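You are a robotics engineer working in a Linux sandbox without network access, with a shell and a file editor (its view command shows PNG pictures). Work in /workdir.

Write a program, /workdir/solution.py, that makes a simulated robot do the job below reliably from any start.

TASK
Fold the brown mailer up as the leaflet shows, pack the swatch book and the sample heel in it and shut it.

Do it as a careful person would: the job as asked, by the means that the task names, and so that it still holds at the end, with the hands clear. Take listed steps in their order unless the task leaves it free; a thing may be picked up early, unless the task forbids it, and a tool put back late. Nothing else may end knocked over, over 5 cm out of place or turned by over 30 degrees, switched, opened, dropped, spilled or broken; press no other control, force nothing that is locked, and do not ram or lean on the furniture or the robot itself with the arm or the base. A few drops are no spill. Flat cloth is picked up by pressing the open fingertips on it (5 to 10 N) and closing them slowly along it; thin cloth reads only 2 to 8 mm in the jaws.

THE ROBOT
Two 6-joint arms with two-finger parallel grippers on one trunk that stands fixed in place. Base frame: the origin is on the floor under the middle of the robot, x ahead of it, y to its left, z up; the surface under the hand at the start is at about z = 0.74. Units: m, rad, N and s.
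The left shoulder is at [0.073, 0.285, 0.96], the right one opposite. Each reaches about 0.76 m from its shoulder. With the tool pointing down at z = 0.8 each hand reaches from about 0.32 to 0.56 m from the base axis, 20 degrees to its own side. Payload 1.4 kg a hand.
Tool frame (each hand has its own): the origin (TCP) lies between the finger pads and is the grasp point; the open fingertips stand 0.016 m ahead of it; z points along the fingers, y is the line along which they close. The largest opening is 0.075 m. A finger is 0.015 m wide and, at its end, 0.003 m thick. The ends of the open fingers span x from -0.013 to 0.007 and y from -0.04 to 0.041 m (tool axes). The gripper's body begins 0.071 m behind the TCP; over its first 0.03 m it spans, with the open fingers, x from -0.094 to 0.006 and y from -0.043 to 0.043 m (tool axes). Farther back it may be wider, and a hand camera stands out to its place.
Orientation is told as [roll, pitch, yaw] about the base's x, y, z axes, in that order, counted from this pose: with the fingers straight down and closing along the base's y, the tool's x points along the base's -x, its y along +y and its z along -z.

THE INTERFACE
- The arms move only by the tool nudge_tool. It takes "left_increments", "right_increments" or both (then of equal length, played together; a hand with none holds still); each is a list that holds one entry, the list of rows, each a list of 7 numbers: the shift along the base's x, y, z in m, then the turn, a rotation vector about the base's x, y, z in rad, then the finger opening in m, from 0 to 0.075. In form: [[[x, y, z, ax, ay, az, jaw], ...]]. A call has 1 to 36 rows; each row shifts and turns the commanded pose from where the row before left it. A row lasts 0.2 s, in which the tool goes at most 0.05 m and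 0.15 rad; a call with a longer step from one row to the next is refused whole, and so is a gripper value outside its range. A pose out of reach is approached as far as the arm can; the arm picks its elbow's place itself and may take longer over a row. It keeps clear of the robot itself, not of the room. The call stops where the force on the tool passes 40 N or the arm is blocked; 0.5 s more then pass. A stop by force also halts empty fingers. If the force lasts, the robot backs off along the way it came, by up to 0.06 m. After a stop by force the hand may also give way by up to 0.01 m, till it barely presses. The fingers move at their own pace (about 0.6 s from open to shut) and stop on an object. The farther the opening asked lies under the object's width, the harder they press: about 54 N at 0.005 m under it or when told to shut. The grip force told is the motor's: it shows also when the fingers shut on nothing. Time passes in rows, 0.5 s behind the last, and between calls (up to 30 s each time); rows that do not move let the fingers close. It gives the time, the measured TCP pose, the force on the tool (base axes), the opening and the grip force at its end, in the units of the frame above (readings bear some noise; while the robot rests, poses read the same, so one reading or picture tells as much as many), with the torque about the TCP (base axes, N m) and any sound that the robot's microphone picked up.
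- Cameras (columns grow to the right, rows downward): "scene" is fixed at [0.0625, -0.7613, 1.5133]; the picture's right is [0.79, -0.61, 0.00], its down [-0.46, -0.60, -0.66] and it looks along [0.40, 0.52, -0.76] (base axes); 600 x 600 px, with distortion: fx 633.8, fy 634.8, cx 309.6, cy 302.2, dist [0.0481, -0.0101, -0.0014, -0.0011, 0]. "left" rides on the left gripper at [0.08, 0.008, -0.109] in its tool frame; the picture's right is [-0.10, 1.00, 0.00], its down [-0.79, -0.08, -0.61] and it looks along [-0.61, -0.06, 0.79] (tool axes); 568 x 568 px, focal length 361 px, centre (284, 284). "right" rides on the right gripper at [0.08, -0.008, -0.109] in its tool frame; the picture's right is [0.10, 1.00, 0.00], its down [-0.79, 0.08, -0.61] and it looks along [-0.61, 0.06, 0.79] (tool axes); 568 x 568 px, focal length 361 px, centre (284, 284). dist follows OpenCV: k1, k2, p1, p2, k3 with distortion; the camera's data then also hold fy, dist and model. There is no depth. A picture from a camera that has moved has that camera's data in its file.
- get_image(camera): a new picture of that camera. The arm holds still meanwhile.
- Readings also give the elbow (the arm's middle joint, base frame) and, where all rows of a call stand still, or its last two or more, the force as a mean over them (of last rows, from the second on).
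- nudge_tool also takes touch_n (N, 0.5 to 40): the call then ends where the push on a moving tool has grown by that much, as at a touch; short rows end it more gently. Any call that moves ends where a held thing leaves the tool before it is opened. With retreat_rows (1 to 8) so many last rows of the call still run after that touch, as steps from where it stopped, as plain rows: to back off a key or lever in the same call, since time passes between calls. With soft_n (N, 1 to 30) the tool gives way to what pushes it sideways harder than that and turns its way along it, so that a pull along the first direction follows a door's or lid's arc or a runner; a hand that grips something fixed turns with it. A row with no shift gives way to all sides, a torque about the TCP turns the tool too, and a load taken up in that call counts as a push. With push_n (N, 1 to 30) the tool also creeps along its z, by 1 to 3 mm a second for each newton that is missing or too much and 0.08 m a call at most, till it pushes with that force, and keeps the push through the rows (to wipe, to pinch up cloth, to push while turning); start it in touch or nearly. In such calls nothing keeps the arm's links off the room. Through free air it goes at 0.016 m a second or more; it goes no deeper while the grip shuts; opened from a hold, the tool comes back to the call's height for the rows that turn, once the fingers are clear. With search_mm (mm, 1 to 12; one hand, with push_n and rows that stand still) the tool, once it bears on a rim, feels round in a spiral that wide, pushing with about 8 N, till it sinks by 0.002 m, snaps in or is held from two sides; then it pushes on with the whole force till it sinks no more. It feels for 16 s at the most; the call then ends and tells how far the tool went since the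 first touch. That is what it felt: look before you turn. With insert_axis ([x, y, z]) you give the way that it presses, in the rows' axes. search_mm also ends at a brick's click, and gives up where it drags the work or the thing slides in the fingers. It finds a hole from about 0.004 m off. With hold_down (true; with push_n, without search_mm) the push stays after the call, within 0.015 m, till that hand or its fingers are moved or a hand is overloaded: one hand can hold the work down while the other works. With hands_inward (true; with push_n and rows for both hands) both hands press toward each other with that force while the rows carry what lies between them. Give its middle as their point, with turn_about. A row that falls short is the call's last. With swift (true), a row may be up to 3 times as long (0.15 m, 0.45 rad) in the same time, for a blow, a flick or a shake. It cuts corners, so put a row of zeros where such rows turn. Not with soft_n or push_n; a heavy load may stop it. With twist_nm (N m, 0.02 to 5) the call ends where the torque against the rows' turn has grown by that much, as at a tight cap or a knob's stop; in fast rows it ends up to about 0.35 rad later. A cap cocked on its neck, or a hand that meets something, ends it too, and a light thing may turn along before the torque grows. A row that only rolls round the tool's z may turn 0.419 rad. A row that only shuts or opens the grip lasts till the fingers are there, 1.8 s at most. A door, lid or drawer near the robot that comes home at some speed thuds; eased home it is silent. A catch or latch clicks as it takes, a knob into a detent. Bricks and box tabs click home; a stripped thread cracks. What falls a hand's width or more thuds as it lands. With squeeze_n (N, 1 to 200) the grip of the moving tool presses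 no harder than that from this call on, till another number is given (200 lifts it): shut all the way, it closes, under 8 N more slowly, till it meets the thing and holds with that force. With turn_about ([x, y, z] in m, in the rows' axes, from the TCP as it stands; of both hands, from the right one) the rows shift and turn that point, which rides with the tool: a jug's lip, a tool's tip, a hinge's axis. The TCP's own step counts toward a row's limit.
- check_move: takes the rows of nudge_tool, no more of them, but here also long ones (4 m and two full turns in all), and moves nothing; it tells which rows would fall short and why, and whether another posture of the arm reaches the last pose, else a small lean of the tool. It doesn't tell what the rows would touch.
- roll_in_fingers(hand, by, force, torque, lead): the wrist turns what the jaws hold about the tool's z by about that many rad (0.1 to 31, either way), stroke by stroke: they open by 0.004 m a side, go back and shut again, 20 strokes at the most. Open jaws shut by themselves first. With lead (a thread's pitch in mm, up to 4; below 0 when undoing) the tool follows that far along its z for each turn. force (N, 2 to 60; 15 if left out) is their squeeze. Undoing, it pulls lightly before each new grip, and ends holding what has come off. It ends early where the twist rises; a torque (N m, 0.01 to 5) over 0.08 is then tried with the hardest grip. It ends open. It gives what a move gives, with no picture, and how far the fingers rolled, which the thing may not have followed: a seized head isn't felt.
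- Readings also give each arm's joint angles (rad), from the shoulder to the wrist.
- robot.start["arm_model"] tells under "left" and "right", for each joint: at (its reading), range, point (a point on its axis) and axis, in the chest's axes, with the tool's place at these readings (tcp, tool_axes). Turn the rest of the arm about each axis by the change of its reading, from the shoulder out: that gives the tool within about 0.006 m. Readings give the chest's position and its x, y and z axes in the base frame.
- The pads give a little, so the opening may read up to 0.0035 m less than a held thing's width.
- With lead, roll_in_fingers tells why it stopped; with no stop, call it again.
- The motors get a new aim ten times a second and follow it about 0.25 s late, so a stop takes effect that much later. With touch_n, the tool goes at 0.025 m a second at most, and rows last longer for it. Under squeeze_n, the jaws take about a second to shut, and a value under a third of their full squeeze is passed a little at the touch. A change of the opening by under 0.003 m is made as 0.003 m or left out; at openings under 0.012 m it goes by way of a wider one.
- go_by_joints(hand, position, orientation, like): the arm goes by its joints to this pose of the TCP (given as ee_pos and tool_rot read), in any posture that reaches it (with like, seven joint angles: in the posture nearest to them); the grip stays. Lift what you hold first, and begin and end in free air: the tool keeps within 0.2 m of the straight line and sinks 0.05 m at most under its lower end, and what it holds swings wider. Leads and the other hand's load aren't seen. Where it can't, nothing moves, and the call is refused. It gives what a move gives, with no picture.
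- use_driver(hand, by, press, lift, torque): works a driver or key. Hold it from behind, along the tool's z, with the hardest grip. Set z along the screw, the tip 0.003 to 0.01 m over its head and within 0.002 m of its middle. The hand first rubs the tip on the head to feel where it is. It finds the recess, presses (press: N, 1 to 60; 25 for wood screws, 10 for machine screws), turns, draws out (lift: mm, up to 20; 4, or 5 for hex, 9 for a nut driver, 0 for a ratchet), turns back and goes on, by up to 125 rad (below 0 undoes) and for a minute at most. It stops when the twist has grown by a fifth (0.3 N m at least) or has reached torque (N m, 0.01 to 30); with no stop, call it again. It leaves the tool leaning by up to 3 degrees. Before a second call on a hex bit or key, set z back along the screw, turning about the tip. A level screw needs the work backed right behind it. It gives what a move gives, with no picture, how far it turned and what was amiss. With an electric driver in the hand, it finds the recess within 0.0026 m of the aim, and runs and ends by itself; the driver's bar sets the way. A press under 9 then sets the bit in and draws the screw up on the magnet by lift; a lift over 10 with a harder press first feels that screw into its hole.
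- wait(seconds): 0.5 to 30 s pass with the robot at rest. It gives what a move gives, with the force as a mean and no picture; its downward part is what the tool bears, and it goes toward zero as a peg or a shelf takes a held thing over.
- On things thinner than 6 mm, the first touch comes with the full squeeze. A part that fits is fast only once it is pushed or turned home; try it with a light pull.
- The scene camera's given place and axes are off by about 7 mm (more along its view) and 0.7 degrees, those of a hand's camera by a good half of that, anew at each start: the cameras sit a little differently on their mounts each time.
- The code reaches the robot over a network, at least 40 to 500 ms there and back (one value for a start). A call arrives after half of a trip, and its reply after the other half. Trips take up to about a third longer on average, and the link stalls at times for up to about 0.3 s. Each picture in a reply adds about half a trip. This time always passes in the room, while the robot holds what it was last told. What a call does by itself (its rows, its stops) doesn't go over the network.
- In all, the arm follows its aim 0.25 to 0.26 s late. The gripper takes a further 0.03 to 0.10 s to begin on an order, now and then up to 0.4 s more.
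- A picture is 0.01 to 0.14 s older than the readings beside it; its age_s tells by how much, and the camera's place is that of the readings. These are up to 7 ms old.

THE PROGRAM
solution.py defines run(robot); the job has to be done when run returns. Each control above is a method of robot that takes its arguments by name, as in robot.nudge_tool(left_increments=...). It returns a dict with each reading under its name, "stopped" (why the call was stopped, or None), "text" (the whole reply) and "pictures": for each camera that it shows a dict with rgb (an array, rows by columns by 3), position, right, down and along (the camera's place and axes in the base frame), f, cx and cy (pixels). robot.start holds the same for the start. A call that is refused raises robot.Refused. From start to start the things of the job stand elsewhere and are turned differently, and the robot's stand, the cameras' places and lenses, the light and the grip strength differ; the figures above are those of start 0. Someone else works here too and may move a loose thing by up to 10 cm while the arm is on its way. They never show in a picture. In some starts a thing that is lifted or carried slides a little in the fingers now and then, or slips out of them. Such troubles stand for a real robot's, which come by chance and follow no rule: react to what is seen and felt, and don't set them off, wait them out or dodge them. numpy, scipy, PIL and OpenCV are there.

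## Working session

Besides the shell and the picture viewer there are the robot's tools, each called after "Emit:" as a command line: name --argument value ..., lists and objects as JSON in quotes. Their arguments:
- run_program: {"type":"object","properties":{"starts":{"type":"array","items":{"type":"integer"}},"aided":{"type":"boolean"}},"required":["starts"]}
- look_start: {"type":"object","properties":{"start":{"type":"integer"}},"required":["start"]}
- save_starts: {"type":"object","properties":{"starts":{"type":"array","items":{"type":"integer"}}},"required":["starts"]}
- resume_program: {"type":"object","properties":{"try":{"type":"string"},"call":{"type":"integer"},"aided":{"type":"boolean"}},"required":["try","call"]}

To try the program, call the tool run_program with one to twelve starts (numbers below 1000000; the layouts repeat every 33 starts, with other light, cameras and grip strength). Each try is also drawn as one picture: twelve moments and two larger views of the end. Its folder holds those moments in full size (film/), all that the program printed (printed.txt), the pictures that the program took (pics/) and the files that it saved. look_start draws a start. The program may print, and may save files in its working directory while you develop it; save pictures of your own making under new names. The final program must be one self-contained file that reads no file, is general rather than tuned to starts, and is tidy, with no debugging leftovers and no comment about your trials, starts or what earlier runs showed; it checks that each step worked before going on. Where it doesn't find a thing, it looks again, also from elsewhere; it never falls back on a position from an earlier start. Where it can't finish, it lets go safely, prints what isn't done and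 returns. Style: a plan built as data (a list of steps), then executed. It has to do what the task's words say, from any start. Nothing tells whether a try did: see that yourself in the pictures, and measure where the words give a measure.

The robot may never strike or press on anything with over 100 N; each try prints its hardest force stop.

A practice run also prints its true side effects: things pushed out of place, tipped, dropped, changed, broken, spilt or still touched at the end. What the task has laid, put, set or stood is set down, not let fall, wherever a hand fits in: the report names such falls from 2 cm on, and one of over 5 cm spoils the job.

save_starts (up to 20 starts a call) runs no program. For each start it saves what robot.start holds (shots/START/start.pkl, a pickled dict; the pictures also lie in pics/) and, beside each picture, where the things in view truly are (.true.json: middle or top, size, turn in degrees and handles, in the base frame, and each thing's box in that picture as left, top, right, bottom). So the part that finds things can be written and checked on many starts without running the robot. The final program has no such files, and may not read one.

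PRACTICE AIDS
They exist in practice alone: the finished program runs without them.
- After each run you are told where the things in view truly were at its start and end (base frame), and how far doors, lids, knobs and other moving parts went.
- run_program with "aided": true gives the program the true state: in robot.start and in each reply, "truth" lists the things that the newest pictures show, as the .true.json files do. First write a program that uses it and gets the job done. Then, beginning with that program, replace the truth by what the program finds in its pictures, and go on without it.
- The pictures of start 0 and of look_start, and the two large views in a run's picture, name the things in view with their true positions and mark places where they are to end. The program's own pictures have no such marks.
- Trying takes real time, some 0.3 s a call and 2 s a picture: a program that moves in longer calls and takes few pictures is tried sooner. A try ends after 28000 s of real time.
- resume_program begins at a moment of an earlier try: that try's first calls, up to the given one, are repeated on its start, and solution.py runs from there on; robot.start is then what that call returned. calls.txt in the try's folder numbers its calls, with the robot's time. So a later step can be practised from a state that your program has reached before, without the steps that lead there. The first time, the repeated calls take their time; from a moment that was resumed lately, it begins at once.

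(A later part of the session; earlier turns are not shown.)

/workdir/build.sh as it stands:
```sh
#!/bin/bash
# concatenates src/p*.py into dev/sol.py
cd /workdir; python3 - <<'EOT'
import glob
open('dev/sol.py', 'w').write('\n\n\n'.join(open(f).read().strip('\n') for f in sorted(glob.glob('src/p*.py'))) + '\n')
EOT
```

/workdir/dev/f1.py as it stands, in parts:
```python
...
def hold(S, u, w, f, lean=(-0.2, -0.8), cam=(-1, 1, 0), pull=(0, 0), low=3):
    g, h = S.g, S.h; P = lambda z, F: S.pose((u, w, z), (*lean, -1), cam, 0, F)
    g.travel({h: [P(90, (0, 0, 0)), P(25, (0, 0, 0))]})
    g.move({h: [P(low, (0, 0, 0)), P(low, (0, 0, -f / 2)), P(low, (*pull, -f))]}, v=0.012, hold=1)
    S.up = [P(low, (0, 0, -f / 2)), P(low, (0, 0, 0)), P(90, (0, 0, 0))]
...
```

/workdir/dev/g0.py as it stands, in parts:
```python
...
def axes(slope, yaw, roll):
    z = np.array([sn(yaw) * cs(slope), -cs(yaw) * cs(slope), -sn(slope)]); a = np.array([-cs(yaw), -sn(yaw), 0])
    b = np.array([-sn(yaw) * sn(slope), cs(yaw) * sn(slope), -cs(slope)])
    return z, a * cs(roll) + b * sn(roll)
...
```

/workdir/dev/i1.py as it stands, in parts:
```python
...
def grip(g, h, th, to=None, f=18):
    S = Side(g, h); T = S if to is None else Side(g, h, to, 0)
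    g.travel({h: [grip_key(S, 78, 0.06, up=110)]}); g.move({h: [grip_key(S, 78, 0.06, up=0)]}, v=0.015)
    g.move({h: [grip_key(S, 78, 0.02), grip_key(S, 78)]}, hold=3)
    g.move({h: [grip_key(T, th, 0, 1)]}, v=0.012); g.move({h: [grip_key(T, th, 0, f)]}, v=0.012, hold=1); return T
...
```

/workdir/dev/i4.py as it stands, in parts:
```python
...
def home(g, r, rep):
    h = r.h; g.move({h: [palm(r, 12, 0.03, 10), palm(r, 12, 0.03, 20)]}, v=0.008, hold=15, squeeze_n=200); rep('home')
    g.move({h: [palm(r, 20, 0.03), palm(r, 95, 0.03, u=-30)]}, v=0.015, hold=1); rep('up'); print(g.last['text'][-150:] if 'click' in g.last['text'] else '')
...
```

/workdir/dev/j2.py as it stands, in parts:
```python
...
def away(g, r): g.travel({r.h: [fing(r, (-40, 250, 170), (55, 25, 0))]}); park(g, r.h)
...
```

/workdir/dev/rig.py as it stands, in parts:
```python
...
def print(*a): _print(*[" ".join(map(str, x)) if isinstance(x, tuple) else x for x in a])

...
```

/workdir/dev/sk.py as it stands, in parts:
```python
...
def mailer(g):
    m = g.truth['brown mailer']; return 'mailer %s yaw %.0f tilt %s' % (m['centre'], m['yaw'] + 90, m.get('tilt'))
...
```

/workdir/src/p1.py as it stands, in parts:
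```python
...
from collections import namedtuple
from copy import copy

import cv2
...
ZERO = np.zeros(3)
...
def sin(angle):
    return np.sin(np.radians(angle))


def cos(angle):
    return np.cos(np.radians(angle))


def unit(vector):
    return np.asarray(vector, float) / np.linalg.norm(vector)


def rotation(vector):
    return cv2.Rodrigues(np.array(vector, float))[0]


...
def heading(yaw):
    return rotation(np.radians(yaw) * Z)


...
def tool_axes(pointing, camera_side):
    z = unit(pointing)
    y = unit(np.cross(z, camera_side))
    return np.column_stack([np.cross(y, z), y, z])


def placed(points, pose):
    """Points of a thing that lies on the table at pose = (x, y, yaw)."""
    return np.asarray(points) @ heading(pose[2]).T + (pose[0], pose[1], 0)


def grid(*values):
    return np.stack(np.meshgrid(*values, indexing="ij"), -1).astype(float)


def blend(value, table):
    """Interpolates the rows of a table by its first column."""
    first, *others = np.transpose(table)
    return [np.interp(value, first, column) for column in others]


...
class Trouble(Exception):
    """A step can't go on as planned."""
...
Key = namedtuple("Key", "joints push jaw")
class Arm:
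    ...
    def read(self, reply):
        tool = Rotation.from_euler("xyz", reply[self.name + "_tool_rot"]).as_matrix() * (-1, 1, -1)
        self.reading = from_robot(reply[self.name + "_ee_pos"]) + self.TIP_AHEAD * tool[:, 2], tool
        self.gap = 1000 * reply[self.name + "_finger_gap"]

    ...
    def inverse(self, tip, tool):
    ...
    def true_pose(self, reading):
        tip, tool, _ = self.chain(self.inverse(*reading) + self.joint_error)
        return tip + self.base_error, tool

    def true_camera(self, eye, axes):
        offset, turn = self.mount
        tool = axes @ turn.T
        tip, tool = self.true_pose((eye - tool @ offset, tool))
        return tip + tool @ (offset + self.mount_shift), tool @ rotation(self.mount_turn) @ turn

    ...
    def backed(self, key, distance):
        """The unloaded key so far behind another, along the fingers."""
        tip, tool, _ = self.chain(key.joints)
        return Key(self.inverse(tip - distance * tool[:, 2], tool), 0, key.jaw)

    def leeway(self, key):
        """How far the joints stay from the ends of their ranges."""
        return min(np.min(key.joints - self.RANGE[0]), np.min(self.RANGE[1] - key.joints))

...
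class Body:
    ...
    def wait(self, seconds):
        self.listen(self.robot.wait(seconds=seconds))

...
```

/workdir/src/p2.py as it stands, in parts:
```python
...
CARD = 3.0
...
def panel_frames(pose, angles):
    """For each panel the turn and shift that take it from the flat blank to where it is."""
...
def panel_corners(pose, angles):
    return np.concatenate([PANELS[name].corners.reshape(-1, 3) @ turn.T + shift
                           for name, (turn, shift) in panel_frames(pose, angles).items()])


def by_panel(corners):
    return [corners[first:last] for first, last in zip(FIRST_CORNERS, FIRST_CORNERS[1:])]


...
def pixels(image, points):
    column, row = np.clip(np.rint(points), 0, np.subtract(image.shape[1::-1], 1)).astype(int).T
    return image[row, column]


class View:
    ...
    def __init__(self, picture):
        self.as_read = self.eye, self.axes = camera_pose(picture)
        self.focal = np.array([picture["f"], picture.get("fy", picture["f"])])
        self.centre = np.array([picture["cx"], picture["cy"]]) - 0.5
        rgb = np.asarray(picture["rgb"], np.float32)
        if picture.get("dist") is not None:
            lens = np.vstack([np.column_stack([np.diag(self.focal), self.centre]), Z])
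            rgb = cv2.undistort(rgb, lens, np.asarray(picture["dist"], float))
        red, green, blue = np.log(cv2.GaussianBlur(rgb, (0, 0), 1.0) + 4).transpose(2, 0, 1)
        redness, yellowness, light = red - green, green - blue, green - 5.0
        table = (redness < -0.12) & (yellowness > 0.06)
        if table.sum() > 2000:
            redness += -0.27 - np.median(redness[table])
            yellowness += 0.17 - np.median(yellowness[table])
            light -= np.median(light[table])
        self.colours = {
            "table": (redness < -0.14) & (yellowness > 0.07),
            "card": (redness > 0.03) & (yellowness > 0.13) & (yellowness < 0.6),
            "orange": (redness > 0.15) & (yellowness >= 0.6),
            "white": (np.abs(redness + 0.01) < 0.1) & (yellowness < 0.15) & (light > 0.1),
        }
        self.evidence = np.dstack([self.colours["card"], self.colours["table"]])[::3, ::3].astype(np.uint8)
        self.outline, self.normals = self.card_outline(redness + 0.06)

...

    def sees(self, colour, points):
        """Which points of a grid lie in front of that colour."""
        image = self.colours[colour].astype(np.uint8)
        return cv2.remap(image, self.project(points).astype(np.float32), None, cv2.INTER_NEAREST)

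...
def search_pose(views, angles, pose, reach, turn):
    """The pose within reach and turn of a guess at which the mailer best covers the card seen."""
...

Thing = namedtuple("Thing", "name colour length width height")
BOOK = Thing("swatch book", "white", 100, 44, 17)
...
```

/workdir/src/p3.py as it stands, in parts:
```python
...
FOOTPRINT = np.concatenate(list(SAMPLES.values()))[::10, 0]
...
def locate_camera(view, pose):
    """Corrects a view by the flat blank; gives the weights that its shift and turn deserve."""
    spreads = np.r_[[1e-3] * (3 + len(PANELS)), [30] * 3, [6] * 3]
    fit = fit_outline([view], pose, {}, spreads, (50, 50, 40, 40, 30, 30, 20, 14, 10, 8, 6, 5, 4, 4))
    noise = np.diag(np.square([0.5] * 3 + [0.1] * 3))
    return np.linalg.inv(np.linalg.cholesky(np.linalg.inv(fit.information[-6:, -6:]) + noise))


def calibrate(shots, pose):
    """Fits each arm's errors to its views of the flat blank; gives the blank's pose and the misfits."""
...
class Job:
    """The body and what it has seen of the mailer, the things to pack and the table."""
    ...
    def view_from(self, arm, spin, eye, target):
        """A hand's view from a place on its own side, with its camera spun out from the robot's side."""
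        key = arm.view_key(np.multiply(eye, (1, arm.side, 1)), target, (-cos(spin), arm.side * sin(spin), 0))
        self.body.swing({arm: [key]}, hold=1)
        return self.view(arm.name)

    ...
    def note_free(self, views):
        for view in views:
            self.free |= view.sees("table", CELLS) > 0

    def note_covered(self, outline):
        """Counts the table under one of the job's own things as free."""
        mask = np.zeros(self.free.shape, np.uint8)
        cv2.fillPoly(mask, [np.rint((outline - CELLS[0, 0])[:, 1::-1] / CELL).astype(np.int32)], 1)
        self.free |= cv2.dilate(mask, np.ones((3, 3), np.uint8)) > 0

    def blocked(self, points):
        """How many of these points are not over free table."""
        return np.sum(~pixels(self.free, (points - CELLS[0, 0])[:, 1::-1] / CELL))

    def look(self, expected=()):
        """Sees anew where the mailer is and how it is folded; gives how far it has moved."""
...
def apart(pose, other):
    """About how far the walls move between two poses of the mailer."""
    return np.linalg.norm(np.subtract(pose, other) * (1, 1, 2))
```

```bash
cd /workdir
cat > src/p4.py <<'EOF'
# --------------------------------------------------------------------------------------- hands

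def attitude(slope, yaw=0, roll=0, tipped=0):
    """The way the fingers point and the side their camera is on, in a Hand's axes.

    The fingers point inward, down by slope and toward the lid by yaw. The camera is on the
    robot's side, or rolled underneath from there. All that is then tipped toward the robot.
    """
    pointing = np.array([sin(yaw) * cos(slope), -cos(yaw) * cos(slope), -sin(slope)])
    level = np.array([-cos(yaw), -sin(yaw), 0])
    camera_side = level * cos(roll) + np.cross(pointing, level) * sin(roll)
    return np.array([pointing, camera_side]) @ rotation(np.radians(tipped) * Y)


def on_panel(panel, spot, **angles):
    """Where a spot of the flat blank is at these angles, and the way its panel folds there."""
    turn, shift = panel_frames(ZERO, angles)[panel]
    return turn @ spot + shift, turn[:, 2]


class Hand:
    """An arm at work on a thing, in that thing's axes u, w and z.

    w runs toward the arm's own side, so the mailer's near panels are always the left_ ones.
    """

    def __init__(self, body, arm, pose):
        self.body, self.arm, self.pose = body, arm, np.array(pose, float)
        self.origin, self.axes = placed(ZERO, pose), heading(pose[2]) * (1, arm.side, 1)

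    def key(self, tip, directions, force=ZERO, jaw=0, loads=None):
        loads = [(self.origin + self.axes @ at, self.axes @ push) for at, push in loads or [(tip, force)]]
        return self.arm.key(self.origin + self.axes @ tip, tool_axes(*directions @ self.axes.T), jaw, loads)

    def push(self, contact, directions, force=0):
        tip, way = contact
        return self.key(tip, directions, force * way)

    def span(self, loads, pointing, camera_side):
        """The key with one fingertip at each of two (point, force) loads."""
        (first, _), (second, _) = loads
        side = np.cross(second - first, pointing)
        directions = np.array([pointing, side * np.sign(side @ camera_side)])
        return self.key((first + second) / 2, directions, jaw=np.linalg.norm(second - first), loads=loads)

    def tip(self):
        return (self.arm.true_pose(self.arm.reading)[0] - self.origin) @ self.axes

    def move(self, *keys, **options):
        self.body.move({self.arm: keys}, **options)

    def swing(self, *keys):
        self.body.swing({self.arm: keys})

    def enter(self, key, distance=70):
        self.swing(self.arm.backed(key, distance))

    def leave(self, *keys, distance=70):
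        self.move(*keys, self.arm.backed(keys[-1], distance), step=20, hold=0)


def watch(job, *names):
    """Takes hands up and aside, to where their cameras see the mailer."""
    hands = [job.hand(name, ZERO) for name in names if not job.arms[name].watching]
    if hands:
        job.body.swing({hand.arm: [hand.key((390, 230, 235), attitude(80, 0, 90))] for hand in hands}, hold=1)
    for hand in hands:
        hand.arm.watching = True
        if np.linalg.norm(hand.arm.command[0] - hand.arm.reading[0]) > 8:
            hand.arm.command = hand.arm.reading


def approach(job, name, key_for, distance):
    """Brings a hand to short of a key on the mailer, and follows if the mailer is moved meanwhile."""
    for _ in range(4):
        hand = job.hand(name)
        hand.enter(key_for(hand), distance)
        if not any(arm.watching for arm in job.arms.values()) or job.look() < 10:
            return job.hand(name)
        watch(job, name)
    raise Trouble("the mailer doesn't stay where it is")


class Press(namedtuple("Press", "arm spot attitude force")):
    """Shut fingers that hold the card down on the table."""

    def key(self, hand, share=1.0, brace=0):
        return hand.key((*self.spot, CARD), attitude(*self.attitude), (0, -brace, -share * self.force))

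    def take(self, job):
        hand = approach(job, self.arm, lambda hand: self.key(hand, 0), 100)
        hand.move(hand.arm.backed(self.key(hand, 0), 28), step=30, hold=0)
        hand.move(*[self.key(hand, share) for share in (0, 0.5, 1)])
        return hand

    def release(self, hand):
        hand.leave(self.key(hand, 0.5), self.key(hand, 0), distance=100)


class Grip(namedtuple("Grip", "arm x angle height slope")):
    """Fingers that take the front wall, slide the mailer to x and hold it down there."""

    def key(self, hand, share=1.0, brace=0, angle=None, jaw=0):
        angle = angle or self.angle
        tip, _ = on_panel("front", (-64 - self.height, 54, CARD / 2), front=angle)
        return hand.key(tip, attitude(self.slope, 0, 90, 90 - angle), (0, -brace, -share * 20), jaw)

    def take(self, job):
        angle = np.clip(job.angles["front"], 65, 85)
        hand = approach(job, self.arm, lambda hand: self.key(hand, 0, angle=angle, jaw=55), 110)
        hand.move(self.key(hand, 0, angle=angle, jaw=55), step=15, hold=0)
        hand.move(self.key(hand, 0, angle=angle, jaw=20), self.key(hand, 0, angle=angle), hold=3, squeeze_n=200)
        hand = job.hand(self.arm, (self.x, 0, 0))
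        hand.move(self.key(hand, 0.05))
        hand.move(self.key(hand))
        return hand

    def release(self, hand):
        hand.move(self.key(hand, 0))
        hand.move(self.key(hand, 0, jaw=55), hold=2)
        hand.leave(self.key(hand, 0, angle=82, jaw=55), distance=110)


def change_hold(job, hold):
    if job.hold not in (None, hold):
        job.hold.release(job.holder)
        if not hold or hold.arm != job.hold.arm:
            watch(job, job.hold.arm)
        job.hold = None
    if job.hold != hold:
        job.holder, job.hold = hold.take(job), hold


def let_go(job):
    """Eases both hands off whatever they touch, from wherever they are, and takes them away."""
    for arm in sorted(job.arms.values(), key=lambda arm: job.hold is not None and arm.name == job.hold.arm):
        if not arm.watching:
            here = Key(arm.inverse(*arm.reading), 0, arm.jaw)
            opened = here._replace(jaw=arm.gap + 12)
            for keys in ([here], [opened], [arm.backed(opened, 100)]):
                with suppress(Trouble):
                    job.body.move({arm: keys}, step=15, hold=2)
            with suppress(Trouble):
                watch(job, arm.name)
    job.hold = None
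EOF
cat > src/p5.py <<'EOF'
# ---------------------------------------------------------------------------------- making room

# Each view is (spin of the camera, its place on the arm's own side).
BLANK_VIEWS = ((130, (380, 60, 330)), (120, (470, 310, 240)), (100, (280, 330, 310)), (90, (400, 150, 240)),
               (-20, (280, 260, 230)), (-50, (270, -50, 240)), (-60, (360, -40, 240)), (-70, (290, 40, 240)))
TABLE_VIEWS = (((0, (300, 250, 400)), (520, 200)), ((0, (250, 430, 380)), (380, 450)))


def stand_aside(job, *names):
    hands = [job.hand(name, ZERO) for name in names]
    job.body.swing({hand.arm: [hand.key((270, 450, 250), attitude(90))] for hand in hands}, hold=1)


def table_views(job, arm):
    return [job.view_from(arm, *view, (x, arm.side * y, 0)) for view, (x, y) in TABLE_VIEWS]


def survey(job):
    """Finds the flat blank, calibrates the arms and cameras on it and maps the table."""
    stand_aside(job, *job.arms)
    views = [job.view("scene")]
    watch(job, *job.arms)
    pose = search_pose(views + job.views(), {}, np.array([400.0, -60, 0]), 240, 180)
    stand_aside(job, "right")
    shots, others = {}, {}
    for name, arm in job.arms.items():
        shots[arm] = [job.view_from(arm, *view, placed((60, 0, 0), pose)) for view in BLANK_VIEWS]
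        others[arm] = table_views(job, arm)
        stand_aside(job, name)
    scene = job.view("scene")
    watch(job, *job.arms)
    job.pose, misfits = calibrate(shots, search_pose(sum(shots.values(), [])[::3], {}, pose, 120, 40))
    if np.sum(misfits > 8) > 2:
        raise Trouble("the views of the blank don't agree")
    locate_camera(scene, job.pose)
    job.scene_camera, views = (scene.eye, scene.axes), [scene]
    for arm in shots:
        for view in shots[arm] + others[arm]:
            view.eye, view.axes = arm.true_camera(*view.as_read)
            views.append(view)
    job.note_free(views)
    for outline in by_panel(panel_corners(job.pose, {})):
        job.note_covered(outline[:len(outline) // 2])
    for thing in (BOOK, HEEL):
        find(job, thing, views)


def find(job, thing, views):
    """Notes where a thing lies; where these views don't show it, the hands look over the table."""
    found = sightings(thing, views)
    for name, arm in job.arms.items():
        if not found:
            watch(job, *job.arms)
            found = sightings(thing, table_views(job, arm) + [job.view("scene")])
            watch(job, name)
    if not found:
        raise Trouble(f"the {thing.name} is nowhere to be seen")
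    job.places[thing] = found[0]
    job.note_covered(placed(thing.outline(5), found[0]))


def grasp(hand, height, jaw=0, lean=30, u=0):
    return hand.key((u, 0, 7 + height), attitude(90 - lean, 90, 90), jaw=jaw)


def best_grasp(job, thing, place):
    """The hand, turned as the thing is, and the lean with which it is taken most easily."""
    turns = (0, 180) if thing.length > 66 else (0, 90, 180, 270)
    choices = [(job.hand(name, place + (0, 0, turn)), lean, abs(lean - 30) / 100 + turn % 180 / 1000)
               for name in job.arms for turn in turns for lean in (30, 15, 45, 0)]
    return max(choices, key=lambda choice: min(choice[0].arm.leeway(grasp(choice[0], 0, lean=choice[1])), 0.4)
               - choice[2] + choice[0].arm.side * place[1] / 1000)[:2]


def pick_up(job, thing):
    """Takes a thing by its sides and lifts it a little; gives the hand and its lean."""
    for _ in range(4):
        place = job.places[thing]
        hand, lean = best_grasp(job, thing, place)
        watch(job, *set(job.arms) - {hand.arm.name})
        hand.swing(grasp(hand, 80, 75, lean, u=10))
        find(job, thing, [job.view(hand.arm.name)])
        if np.linalg.norm((job.places[thing] - place)[:2]) < 20 and not hand.arm.watching:
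            break
    place = job.places[thing]
    hand = job.hand(hand.arm.name, (*place[:2], hand.pose[2] + (place[2] - hand.pose[2] + 45) % 90 - 45))
    hand.move(grasp(hand, 25, 75, lean), step=25)
    hand.move(grasp(hand, 0, 75, lean))
    hand.move(grasp(hand, 0, 0, lean), hold=4, squeeze_n=25)
    hand.move(grasp(hand, 15, 0, lean))
    check_held(hand, thing)
    return hand, lean


def check_held(hand, thing):
    if not thing.width - 8 < hand.arm.gap < min(thing.length, 66) + 6:
        raise Trouble(f"the {thing.name} isn't in the fingers")


def open_a_little(hand, key):
    opened = key._replace(jaw=hand.arm.gap + 10)
    hand.move(opened, hold=3, squeeze_n=200)
    return opened


def out_of_the_way(job, thing):
    return abs(job.places[thing][1]) > 360 and best_grasp(job, thing, job.places[thing])[1] == 30


def set_aside(job, thing):
    hand, lean = pick_up(job, thing)
    side = hand.arm.side
    spots = grid(np.arange(300, 500, 20), side * np.arange(380, 540, 20), [side * 15]).reshape(-1, 3)
    spot = min(spots, key=lambda spot: np.hypot(spot[0] - 380, spot[1] - side * 430)
               + 100 * sum(job.blocked(placed(thing.outline(margin), spot)) for margin in (-20, 0, 20, 40)))
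    hand = job.hand(hand.arm.name, spot)
    hand.move(grasp(hand, 15, 0, lean), step=25)
    check_held(hand, thing)
    hand.move(grasp(hand, 0, 0, lean), step=8, hold=2)
    hand.leave(open_a_little(hand, grasp(hand, 0, 0, lean)), distance=90)
    find(job, thing, [job.view(hand.arm.name)])
    watch(job, hand.arm.name)


def roomy_pose(job, wanted):
    """The pose nearest to the wanted one at which the table has room for what lies flat of the mailer."""
    flat = 1.05 * FOOTPRINT[FOOTPRINT[:, 0] < (400 if job.angles["back"] < 20 else 230)]

    def cost(pose):
        points = placed(flat, pose)
        return 10 * job.blocked(points[points[:, 0] > pose[0] - 105]) + np.hypot(*(pose - wanted)[:2] * (1, 2))

    return min(wanted + grid(np.arange(-70, 71, 10), np.arange(-40, 41, 20), [0]).reshape(-1, 3), key=cost)


def lies_at(job, wanted):
    return apart(job.pose, roomy_pose(job, wanted)) < 20


def slide(job, wanted):
    """Slides and turns the mailer under two fingertips, a stretch at a time."""
    for _ in range(8):
        if lies_at(job, wanted):
            return
        turn = np.clip((wanted[2] - job.pose[2] + 180) % 360 - 180, -40, 40)
        goal = roomy_pose(job, (*wanted[:2], job.pose[2] + turn))
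        start, way = np.r_[job.pose[:2], -turn / 2], goal - job.pose

        def keys(*stations):
            paths = {arm: [] for arm in job.arms.values()}
            for (part, height, force), arm in product(stations, paths):
                hand = job.hand(arm.name, start + part * way)
                outward = (hand.origin + hand.axes @ (-10, 90, 0) - arm.base) * (1, 1, 0)
                lean = np.interp(np.linalg.norm(outward), (420, 620), (0.35, 0.85))
                directions = np.array([lean * unit(outward) - Z, -outward]) @ hand.axes
                drag = 0.5 * (part > 0) * np.r_[way[:2], 0] @ hand.axes / (np.hypot(*way[:2]) + abs(turn))
                paths[arm].append(hand.key((-10, 90, CARD + height), directions, force * (drag - Z)))
            return paths

        job.body.swing(keys((0, 90, 0), (0, 25, 0)))
        job.body.move(keys((0, 0, 0), (0, 0, 12)))
        job.body.move(keys(*[(part, 0, 12) for part in np.linspace(0.01, 1.1, 5)]))
        job.body.move(keys((1.1, 0, 0), (1.1, 90, 0)), step=20, hold=0)
        watch(job, *job.arms)
        job.pose = goal
        job.look()
EOF
cat > src/p6.py <<'EOF'
# ------------------------------------------------------------------------------------- folding
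# A crease springs back to about 0.57 of the angle it was bent to, so all are bent well past it.

def pry_up(job, hand, u, hinge, length):
    """Lifts a flat side panel off the table by pushing on its edge, till it stays a little raised."""
    def edge(angle, push=0, lift=0, out=0, height=0):
        slope = max(angle / 2, angle - 22)
        tip = (u, hinge + length * cos(angle) + 3 + out, length * sin(angle) + height)
        return hand.key(tip, attitude(95), (0, -push * cos(slope), lift - push * sin(slope)))

    def braced(*braces):
        return [job.hold.key(job.holder, brace=brace) for brace in braces]

    hand.swing(edge(0, out=20, height=80), edge(0, out=20, height=25))
    hand.move(edge(0, out=20), edge(0, 0, -2.5, out=20), step=8)
    job.body.move({hand.arm: [edge(0, 0, -2.5), edge(0, 12, -2.5)], job.holder.arm: braced(0, 5)}, step=5)
    hand.move(*[edge(angle, 12, 1) for angle in (8, 16, 26, 38, 52)], step=3, hold=6)
    job.body.move({hand.arm: [edge(40, out=2), edge(20, out=24), edge(20, out=24, height=50)],
                   job.holder.arm: braced(0)}, hold=0)


def under_lid(hand, angle, force=0, w=80):
    return hand.push(on_panel("back", (204, w, -5), back=angle), attitude(18, 22, -6), force)


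def break_long_creases(job, hand):
    """With a finger under the lid, swings all up about the front wall's crease, then about the back wall's."""
    def about_front(angle):
        tip = (272 * cos(angle) - 64, 88, 272 * sin(angle))
        return hand.key(tip, attitude(12, 15), (-1.5 * sin(angle), 0, 1.5 * cos(angle)))

    low = attitude(35, 25)
    hand.swing(hand.key((195, 185, 90), low), hand.key((195, 175, 25), low))
    hand.move(hand.key((195, 165, 3), low, -Z), hand.key((203, 132, 3), low, -Z), step=8)
    hand.move(hand.key((205, 128, 30), attitude(25, 20)), hand.key((205, 120, 62), attitude(12, 15)), about_front(11))
    hand.move(*map(about_front, range(18, 67, 8)), step=20, hold=3)
    hand.move(*map(about_front, range(55, 14, -10)), under_lid(hand, 24), step=25)
    change_hold(job, Press(job.hold.arm, (0, 62), (59, 0, 90), 22))
    hand.move(*[under_lid(hand, angle, 3) for angle in (23, 35, 48, 60, 76, 88)], step=20, hold=4)
    hand.move(*[under_lid(hand, angle) for angle in (70, 55, 36)], under_lid(hand, 34, w=190), step=25, hold=0)


def fold_front(job, hand):
    def at(u, z, forward=0, up=0, w=48):
        return hand.key((u, w, z), attitude(48, -8, 70), (forward, 0, up))

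    hand.swing(at(-135, 90, w=130), at(-142, 35, w=70))
    hand.move(at(-143, 8))
    hand.move(at(-129, 6, 2, 0.5), at(-119, 22, 4, 1), at(-102, 37, 5, 1), at(-69, 44, 6), at(-46, 40, 5, -3),
              at(-35, 32, 4.7, -5.2), hold=8)
    hand.move(at(-46, 40, 1), at(-65, 44), at(-95, 44), at(-105, 100, w=100), step=20, hold=0)


# The back wall's angle, the finger's spot on it or the lid, the finger's attitude and its force.
BACK_SWEEP = ((45, 204, 80, (18, 22, -6), 2), (65, 204, 80, (18, 22, -6), 2), (85, 199, 80, (18, 22, -6), 2),
              (100, 192, 80, (20, 22, -8), 2.3), (114, 184, 80, (22, 20, -5), 2.5), (128, 164, 75, (30, 14, 12), 3),
              (136, 136, 62, (42, 0, 45), 5), (140, 111, 52, (52, -12, 80), 8), (146, 110, 52, (52, -12, 80), 12))


def fold_back(job, hand):
    def keys(rows, share):
        return [hand.push(on_panel("back", (u, w, -3.5), back=angle), attitude(*way), share * force)
                for angle, u, w, way, force in rows]

    below = job.angles["back"] - 12
    hand.swing(under_lid(hand, below + 25, w=230), under_lid(hand, below, w=190))
    hand.move(under_lid(hand, below), *keys(BACK_SWEEP, 1), step=14)
    job.body.wait(18)
    hand.move(*keys(BACK_SWEEP[-2:2:-1], 0.3), under_lid(hand, 80), under_lid(hand, 78, w=200), step=15, hold=0)


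# The ear's angle and the finger's attitude there.
EAR_ATTITUDES = {"front": ((0, 52, 0, 85), (60, 50, 12, 80), (110, 45, 18, 45), (150, 42, 14, 10)),
                 "back": ((-30, 35, 2, 0), (60, 37, 35, 0), (150, 37, 44, 0))}


def fold_ear(job, hand, wall):
    def behind(angle, force=0, gap=3.5):
        ear = f"left_{wall}_ear"
        spot = (81 if wall == "back" else -81, 137, -gap)
        contact = on_panel(ear, spot, **{wall: 85, ear: angle})
        return hand.push(contact, attitude(*blend(angle, EAR_ATTITUDES[wall])), force)

    if wall == "front":
        hand.enter(behind(0, gap=43), 90)
        hand.move(hand.arm.backed(behind(0, gap=43), 8), behind(0, gap=20), step=15)
    else:
        way_round = [hand.key(tip, attitude(35, 12)) for tip in ((125, 215, 70), (135, 165, 30), (135, 130, 17))]
        hand.swing(way_round[0])
        hand.move(*way_round[1:], behind(-30, gap=13), behind(-30, 2.5), behind(-15, 2.5), step=15)
    hand.move(*[behind(angle, 2.3) for angle in (0, 15, 30, 45, 60, 81, 102, 123, 146)])
    job.body.wait(6)
    hand.leave(behind(125), behind(100), behind(80, gap=10), distance=90)


def right_back_wall(job, hand):
    def behind(angle, force=0, w=80):
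        return hand.push(on_panel("back", (164, w, -3.5), back=angle), attitude(33, 4), force)

    start = job.angles["back"] - 15
    hand.swing(behind(start, w=230))
    hand.move(behind(start), step=30, hold=0)
    hand.move(behind(82, 1), behind(95, 1.5), hold=5)
    hand.move(behind(80), behind(72), behind(74, w=200), step=20, hold=0)


def bend_wing_back(job, hand):
    """Gets the lid's wing out of the side wall's way."""
    def at(*tip, force=0):
        return hand.key(tip, attitude(35, 40), force * X)

    hand.swing(at(0, 180, 140))
    hand.move(at(20, 130, 118), at(75, 130, 118, force=2), at(105, 122, 115, force=4), hold=10)
    hand.move(at(35, 130, 118), at(10, 200, 120), step=20, hold=0)


def roll_side_wall(job, hand):
    """Raises the outer wall, rolls the inner one over the ears and presses its tabs home."""
    def on_inner(outer, bend, along, gap):
        return on_panel("left_inner", (-8, 173 + along, -gap), left_outer=outer, left_inner=bend)

    def raising(angle, force=2.5):
        jaw, slope, yaw = blend(angle, ((0, 0, 33, 0), (20, 0, 33, 7), (90, 52, 28, 33)))
        tip, way = on_inner(angle, 26, 40, 3.5)
        directions = attitude(slope, yaw)
        return hand.key(tip + np.cross(*directions) * jaw / 2, directions, jaw=jaw, loads=[(tip, force * way)])

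    def rolling(outer, bend, along, outer_force, inner_force):
        first, first_way = on_panel("left_outer", (-8, 151, -0.5), left_outer=outer)
        second, second_way = on_inner(outer, bend, along, 0.5)
        pointing = cos(35) * unit(np.cross(X, second - first)) + sin(35) * X
        return hand.span([(first, outer_force * first_way), (second, inner_force * second_way)], pointing, -X)

    def astride(u, z, jaw, force=0, lean=40):
        tip, directions = np.array([u, min(106 - jaw / 2, 100), z]), attitude(90 - lean, 90, 90)
        return hand.key(tip, directions, jaw=jaw, loads=[(tip - 85 * directions[0], -force * Z)])

    hand.swing(hand.key((-8, 275, 90), attitude(40)), hand.key((-8, 262, 25), attitude(35)))
    hand.move(hand.key((-8, 247, 5), attitude(33)), hand.key((-8, 217, 4), attitude(33)), raising(0, 1))
    hand.move(*map(raising, range(15, 91, 15)))
    for row in ((90, 40, 40, 0, 2.5), (92, 65, 40, 0, 3), (92, 95, 42, 0, 3.2), (90, 120, 42, 1.5, 3.2)):
        hand.move(rolling(*row), step=10)
    job.body.heard = ""
    hand.move(astride(-8, 32, 42, 2, 35), astride(-8, 24, 26, 1, 35), astride(10, 17, 26), step=6, hold=10)
    hand.move(astride(10, 17, 0), hold=4, squeeze_n=40)
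    hand.move(astride(10, 12, 30, 10), astride(10, 12, 30, 20), step=8, hold=15, squeeze_n=200)
    hand.move(astride(10, 20, 30), astride(-30, 95, 30), step=15, hold=0)
    hand.swing(hand.key((-60, 230, 150), attitude(70, 30)))
    if "click" not in job.body.heard:
        raise Trouble("the side wall's tabs haven't clicked home")


# ------------------------------------------------------------------------- packing and shutting

def pack(job, thing, v):
    if best_grasp(job, thing, job.places[thing])[1] != 30:
        set_aside(job, thing)
    hand, _ = pick_up(job, thing)
    name, side = hand.arm.name, hand.arm.side

    def over(v):
        return job.hand(name, (*placed((0, v, 0), job.pose)[:2], job.pose[2]))

    hand.move(grasp(over(side * 240), 15, u=-45), step=25)
    job.look()
    hand.move(grasp(over(side * 190), 85, u=-45), grasp(over(v), 85, u=-20), grasp(over(v), 75), step=25)
    check_held(hand, thing)
    hand.move(grasp(over(v), 28), step=15, hold=0)
    hand.move(grasp(over(v), 2), step=8, hold=2)
    jaw = open_a_little(hand, grasp(over(v), 2)).jaw
    hand.move(grasp(over(v), 33, jaw, u=-8), grasp(over(v), 105, jaw, u=-30), step=20)
    find(job, thing, [job.view(name)])
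    watch(job, name)


def packed(job, thing, v):
    u, v, _ = placed(thing.outline(-5), job.places[thing] - job.pose * (1, 1, 0)).dot(heading(job.pose[2])).T
    return np.all(np.abs(u) < 62) and np.all(np.abs(v) < 96)


def fold_flap(job, hand):
    """Pinches the tuck flap at the top of the upright lid and twists it over."""
    def pinch(angle, jaw=0, lid=0):
        tip, _ = on_panel("flap", (273, 64, CARD / 2), back=90, lid=lid, flap=angle)
        return hand.key(tip, attitude(22, 0, 90, lid + angle), jaw=jaw)

    lean = job.angles["back"] + job.angles["lid"] - 90
    hand.enter(pinch(0, 55, lean))
    hand.move(pinch(0, 55, lean), step=20)
    hand.move(pinch(0, 15), pinch(0), hold=3)
    hand.move(*map(pinch, range(15, 91, 15)), pinch(102, lid=-10), step=30, hold=20)
    hand.move(pinch(80), pinch(58), step=30)
    hand.move(pinch(58, 30), hold=2)
    hand.leave(pinch(58, 30), distance=90)


def fold_wing(job, hand):
    def behind(angle, force=0, gap=3.5):
        contact = on_panel("left_wing", (187, 134, -gap), back=90, left_wing=angle)
        return hand.push(contact, attitude(30, 16 + angle / 40), force)

    start = min(job.angles[hand.arm.name + "_wing"], 60)
    hand.enter(behind(start, gap=20))
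    hand.move(behind(start, gap=20), step=20, hold=0)
    hand.move(*[behind(angle, 3) for angle in np.linspace(start, 150, 9)])
    job.body.wait(6)
    hand.leave(behind(125), behind(100), behind(80, gap=10), distance=90)


class Backstop(namedtuple("Backstop", "arm")):
    """A finger on the table behind the back wall."""

    WAY = ((70, 190, 90), (88, 130, 45), (88, 25, 25), (77, 25, 8), (77, 25, 2))

    def take(self, job):
        hand = approach(job, self.arm, lambda hand: hand.key(self.WAY[0], attitude(33)), 60)
        keys = [hand.key(tip, attitude(33)) for tip in self.WAY]
        hand.move(*keys[:3], step=25, hold=0)
        hand.move(*keys[3:], hand.key(self.WAY[-1], attitude(33), -8 * Z), step=10)
        return hand

    def release(self, hand):
        hand.leave(*[hand.key(tip, attitude(33)) for tip in reversed(self.WAY)])


# The lid's and the flap's angles, the fingers' forces on them, the finger's spot on the flap and
# how far the lid bends away from the other finger.
TUCK_SWEEP = ((0, 57, 0, 1.5, 46, 10), (8, 63, 0, 2, 46, 10), (14, 75, 0, 2.8, 45, 8), (18, 90, 0, 3.5, 44, 6),
              (24, 103, 1, 4.2, 42, 3), (32, 112, 2, 4.6, 41, 2.5), (42, 115, 2.2, 4.6, 40, 2.5),
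              (52, 115, 2.2, 4.6, 39, 2.5), (61, 114, 2.2, 4.8, 36, 2.5), (69, 112, 2.2, 5, 32, 2.5))


def tuck_lid(job, hand):
    """With one finger on the lid and one on the flap, swings the lid down and steers the flap inside."""
    def astride(lid, flap, lid_force, flap_force, along, lid_gap, flap_gap=2):
        angles, pointing = dict(back=90, lid=lid, flap=flap), attitude(28, min(0.15 * lid, 9))[0]
        first, first_way = on_panel("lid", (np.interp(flap, (60, 110), (233, 224)), 45, -lid_gap), **angles)
        second, second_way = on_panel("flap", (251.5 + along, 45, -flap_gap), **angles)
        skew = Y * ((second - first) @ pointing) / pointing[1] / 2
        loads = [(first + skew, lid_force * first_way), (second - skew, flap_force * second_way)]
        return hand.span(loads, pointing, first_way + second_way)

    arm, start = hand.arm, astride(0, 55, 0, 0, 44, 10, 9)
    hand.enter(start, 90)
    hand.move(start, step=15)
    limit, lag = 5000 * np.array([0.45, 0.45, 0.35, 0.25, 0.2, 0.06]) / arm.STIFFNESS, 0
    for row in TUCK_SWEEP:
        key = astride(*row)
        with suppress(Slipped):
            hand.move(key._replace(push=key.push + lag))
        lag = np.clip(lag + 0.8 * (key.joints - arm.inverse(*arm.reading)), -limit, limit)
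    with suppress(Slipped):
        hand.move(astride(73, 103, 3, 0, 24, 2.5, 9), astride(76, 100, 3, 0, 20, 2.5, 20), step=8, hold=2)
    hand.leave(astride(70, 90, 0, 0, 5, 20, 25), astride(55, 90, 0, 0, 5, 20, 25), distance=90)


def press_lid(job, hand):
    def on_lid(angle, force=0, gap=0.5):
        return hand.push(on_panel("lid", (227, 0, -gap), back=90, lid=angle), attitude(73), force)

    start = min(job.angles["lid"], 75)
    hand.swing(on_lid(start, gap=70), on_lid(start, gap=30))
    hand.move(on_lid(start, gap=5), on_lid(77, 3), on_lid(84, 4), on_lid(90, 5), on_lid(90, 9), step=8)
    job.body.wait(5)
    hand.move(on_lid(90), on_lid(85, gap=80), hold=0)
EOF
cat > src/p7.py <<'EOF'
# ---------------------------------------------------------------------------------------- plan

TRIES = 3


class Chore(namedtuple("Chore", "name action check arguments", defaults=[()])):
    """A step that has both hands to itself."""

    def done(self, job):
        return self.check(job, *self.arguments)

    def do(self, job):
        change_hold(job, None)
        self.action(job, *self.arguments)


class Fold(namedtuple("Fold", "name hold arm action creases arguments", defaults=[()])):
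    """A step in which one hand folds while the other holds; creases gives (least, usual, most) angles."""

    def done(self, job):
        return all(least <= job.angles[name] <= most for name, (least, _, most) in self.creases.items())

    def do(self, job):
        change_hold(job, self.hold)
        job.look()
        self.action(job, job.hand(self.arm), *self.arguments)
        watch(job, self.arm)
        job.look({name: usual for name, (_, usual, _) in self.creases.items()})


def surveyed(job):
    return len(job.places) == 2


def ear_steps(side, hold):
    return [Fold(f"turn the {side} {wall} ear in", hold, side, fold_ear, {f"{side}_{wall}_ear": (65, 88, 130)}, [wall])
            for wall in ("front", "back")]


def side_wall_steps(side, hold):
    return [
        Fold(f"bend the {side} lid wing back", hold, side, bend_wing_back, {f"{side}_wing": (-60, -15, 5)}),
        Fold(f"pry the {side} inner wall up", hold, side, pry_up, {f"{side}_inner": (12, 24, 180)}, (-12, 173, 61)),
        Fold(f"roll the {side} side wall over", hold, side, roll_side_wall,
             {f"{side}_outer": (75, 90, 105), f"{side}_top": (50, 88, 130), f"{side}_inner": (50, 92, 130)}),
    ]


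PLAN = [
    Chore("find the mailer, the swatch book and the sample heel", survey, surveyed),
    Chore("set the swatch book aside", set_aside, out_of_the_way, [BOOK]),
    Chore("set the sample heel aside", set_aside, out_of_the_way, [HEEL]),
    Chore("slide the blank within reach of both hands", slide, lies_at, [(385, 10, -25)]),
    Fold("pry the right lid wing up", Press("left", (175, 30), (48, 60, 60), 24), "right", pry_up,
         {"right_wing": (12, 24, 90)}, (198, 92.6, 53.3)),
    Fold("break the creases of the front and back walls", Press("left", (-85, 30), (61, 0, 77), 24), "right",
         break_long_creases, {"back": (25, 41, 90), "front": (9, 18, 90)}),
    Chore("turn the mailer square to the robot", slide, lies_at, [(400, 0, 0)]),
    Fold("fold the front wall up", Press("left", (20, 15), (55,), 24), "right", fold_front, {"front": (55, 72, 110)}),
    Fold("fold the back wall up", Press("left", (20, 200), (63, 0, 28), 26), "right", fold_back,
         {"back": (76, 86, 110), "left_back_ear": (-70, -25, 20), "right_back_ear": (-70, -25, 20)}),
    *ear_steps("right", Grip("left", 412, 85, 20, 61)),
    *ear_steps("left", Grip("right", 412, 85, 20, 61)),
    Fold("set the back wall upright", Grip("right", 412, 85, 20, 61), "left", right_back_wall, {"back": (87, 92, 110)}),
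    *side_wall_steps("left", Grip("right", 465, 88, 20, 61)),
    *side_wall_steps("right", Grip("left", 465, 90, 20, 61)),
    Chore("pack the sample heel", pack, packed, [HEEL, -30]),
    Chore("pack the swatch book", pack, packed, [BOOK, 37]),
    Fold("fold the tuck flap", Grip("left", 465, 90, 42, 48), "right", fold_flap, {"flap": (42, 53, 110)}),
    Fold("fold the right lid wing", Grip("left", 465, 90, 42, 48), "right", fold_wing, {"right_wing": (78, 86, 120)}),
    Fold("fold the left lid wing", Grip("right", 465, 90, 42, 48), "left", fold_wing, {"left_wing": (78, 86, 120)}),
    Chore("draw the mailer nearer", draw_near, is_near, [Grip("right", 415, 90, 42, 48)]),
    Fold("tuck the wings and the flap in", Backstop("left"), "right", tuck_lid,
         {"lid": (62, 72, 100), "flap": (80, 102, 130)}),
    Fold("press the lid shut", None, "right", press_lid, {"lid": (86, 90, 100), "flap": (75, 90, 130)}),
]


def carry_out(step, job):
    """Repeats a step till it is seen to be done; gives what stood in the way if it never is."""
    problem = None
    for _ in range(TRIES):
        if step.done(job) and not problem:
            break
        try:
            step.do(job)
            problem = None
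        except Trouble as trouble:
            problem = str(trouble)
            let_go(job)
    return problem or (None if step.done(job) else "it didn't come out right")


def run(robot):
    job = Job(robot)
    for index, step in enumerate(PLAN):
        problem = carry_out(step, job)
        if problem:
            let_go(job)
            print(f"Could not {step.name}: {problem}.")
            print("Not done:", "; ".join(later.name for later in PLAN[index:]))
            return
    print("The mailer is folded, packed and shut.")
EOF
python3 - <<'EOF'
s = open('/workdir/src/p6.py').read()
s = s.replace('''class Backstop(''', '''def draw_near(job, grip):
    change_hold(job, grip)
    change_hold(job, None)
    job.look()


def is_near(job, grip):
    return apart(job.pose, (grip.x, 0, 0)) < 25


class Backstop(''')
open('/workdir/src/p6.py', 'w').write(s)
s = open('/workdir/src/p1.py').read()
s = s.replace("from copy import copy\n", "from contextlib import suppress\nfrom copy import copy\nfrom itertools import product\n")
open('/workdir/src/p1.py', 'w').write(s)
s = open('/workdir/src/p2.py').read()
s = s.replace('''        self.evidence = np.dstack([self.colours["card"], self.colours["table"]])[::3, ::3].astype(np.uint8)
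''', '''        both = np.dstack([self.colours["card"], self.colours["table"]]).astype(np.uint8)
        self.evidence = cv2.erode(both, np.ones((4, 4), np.uint8))[::3, ::3].copy()
''')
a = s.index('Thing = namedtuple')
s = s[:a] + '''class Thing(namedtuple("Thing", "name colour length width height")):
    def outline(self, margin):
        ring = np.array([(1, 1, 0), (0, 1, 0), (-1, 1, 0), (-1, -1, 0), (0, -1, 0), (1, -1, 0)])
        return ring * (self.length / 2 + margin, self.width / 2 + margin, 0)


BOOK = Thing("swatch book", "white", 100, 44, 17)
HEEL = Thing("sample heel", "orange", 64, 56, 17)


def sightings(thing, views):
    """Poses (x, y, yaw of the long side) at which the views show a thing, the best view first."""
    found = []
    for view in views:
        ground = view.colours["table"] | view.colours["card"]
        mask = cv2.morphologyEx(view.colours[thing.colour].astype(np.uint8), cv2.MORPH_OPEN, np.ones((3, 3), np.uint8))
        for contour in cv2.findContours(mask, cv2.RETR_EXTERNAL, cv2.CHAIN_APPROX_NONE)[0]:
            outline = view.on_level(contour[:, 0], thing.height)[:, :2].astype(np.float32)
            centre, size, yaw = cv2.minAreaRect(outline)
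            misfit = abs(max(size) - thing.length) + abs(min(size) - thing.width)
            if misfit < 24 and cv2.contourArea(outline) > 0.7 * np.prod(size):
                around = 1.4 * contour[:, 0] - 0.4 * contour[:, 0].mean(0)
                slant = np.linalg.norm(view.eye[:2] - centre) / view.eye[2]
                if pixels(ground, around).mean() > 0.6:
                    found.append((misfit + 10 * slant, (*centre, (yaw + 90 * (size[0] > size[1])) % 180 - 90)))
    return [np.array(pose) for _, pose in sorted(found)]
'''
s = s.replace('''    def sees(self''', '''    def on_level(self, points, height):
        """Where the lines of sight through these pixels pass that height."""
        rays = np.c_[(points - self.centre) / self.focal, np.ones(len(points))] @ self.axes.T
        return self.eye + rays * (height - self.eye[2]) / np.minimum(rays[:, 2:], -0.01)

    def sees(self''')
open('/workdir/src/p2.py', 'w').write(s)
EOF
./build.sh; wc dev/sol.py; cd dev; python3 u1.py | grep -v "^left\|^right\|^views"
```

```text
 1311  7132 60675 dev/sol.py
5 search [395.  -95.    2.5] [0.395, -0.087, 0.741] 2.0 0.9526031017303467
[386.71 -85.11   1.98] [3.83 2.15 0.67 1.09 1.72 1.75 1.62 1.64 1.68 2.81 3.06 1.88 1.63 2.08 1.67 2.53] 2.560533046722412
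[386.99 -84.59   2.23] [ 0.   0.9  0.4 -0.4 -0.1 -0.3  0.3 -0.1  0.2  0.3  0.   0.8  0.3  1.1 -0.9 -1.1 -0.3] 0.006324666198172874 0.08306121826171875
swatch book [0.324, 0.266, 0.748] 124.0 [315.53 265.37 -56.2 ] [312.58 263.84 -56.08] [313.48 263.51 -55.69] [313.17 262.14 -56.13] 0.013737916946411133
sample heel [0.369, -0.461, 0.748] 30.0 [ 361.48 -449.45   30.72] [ 329.78 -462.95  -76.07] [685.07 251.88 -40.23] [ 357.33 -438.02  -61.37] 0.008562326431274414
1 search [ 372.5 -190.    10. ] [0.374, -0.162, 0.741] 10.0 0.9173803329467773
[ 365.91 -159.67    9.84] [3.   3.18 1.38 2.18 1.85 3.2  2.92 1.11 1.93 3.41 1.92 2.66 2.51 4.71 1.6  2.36] 2.663872480392456
[ 364.31 -159.2     9.92] [ 0.  -0.3 -0.5  0.4 -0.4 -0.3 -0.3 -0.1 -0.1 -0.2 -0.1 -0.1 -0.6  0.   0.   0.  -0.3] 0.002696058996114503 0.08763289451599121
swatch book [0.37, 0.207, 0.748] 177.0 [361.47 208.1   -3.55] [359.98 209.37  -3.17] [360.89 208.64  -3.4 ] [361.1  208.19  -3.54] 0.014504671096801758
sample heel [0.433, -0.519, 0.748] -16.0 [ 433.74 -557.51   73.26] [ 425.74 -498.08   74.81] [ 422.89 -499.75   73.47] [ 421.32 -497.7   -11.49] 0.009813070297241211
12 search [ 437.5  -160.    -26.25] [0.44, -0.153, 0.741] -26.0 0.9404520988464355
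[ 438.01 -153.9   -25.87] [1.68 3.07 1.03 2.08 1.58 1.21 1.7  3.07 4.99 3.21 3.35 1.61 1.36 3.16 1.5  2.71] 2.7422902584075928
[ 439.11 -154.62  -26.  ] [ 0.  -0.5  0.5 -0.6  0.3 -0.2 -0.2 -0.3  0.3  0.1  0.2  1.  -0.   0.  -0.3  1.1  1.3] 0.0024172636575396653 0.08336544036865234
swatch book [0.452, 0.189, 0.748] -80.0 [445.14 190.6  -80.35] [450.66 186.22 -80.23] [450.21 184.51 -80.4 ] [449.19 181.12 -79.72] 0.01507425308227539
sample heel [0.429, -0.513, 0.748] 5.0 [ 427.65 -506.36   86.55] [ 420.6  -512.62  -85.06] [ 423.15 -500.7   -86.88] [ 425.64 -496.8   -82.99] 0.009071111679077148
28 search [ 335.  -152.5   22.5] [0.335, -0.163, 0.741] 25.0 0.9149320125579834
[ 332.04 -166.83   24.59] [1.42 1.05 1.8  1.47 1.84 2.29 4.03 3.45 2.55 2.81 1.81 1.78 1.31 2.1  2.12 1.71] 2.638751745223999
[ 331.19 -166.41   24.64] [ 0.   0.2 -0.5  0.3 -0.   1.2  0.   0.8 -0.8 -0.8  0.3  0.  -0.6  0.1 -0.5 -0.5 -0.4] 0.0031559015358720802 0.07842469215393066
swatch book [0.4, 0.186, 0.748] 125.0 [400.19 183.33 -55.25] [399.93 182.72 -55.16] [395.84 197.7  -54.53] [399.99 180.81 -55.28] 0.013489961624145508
sample heel [0.348, -0.503, 0.748] -12.0 [ 344.72 -473.07   76.01] [ 342.3  -490.73   76.16] [ 344.68 -497.69   78.1 ] [ 346.7  -493.37   84.13] 0.007661342620849609
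```

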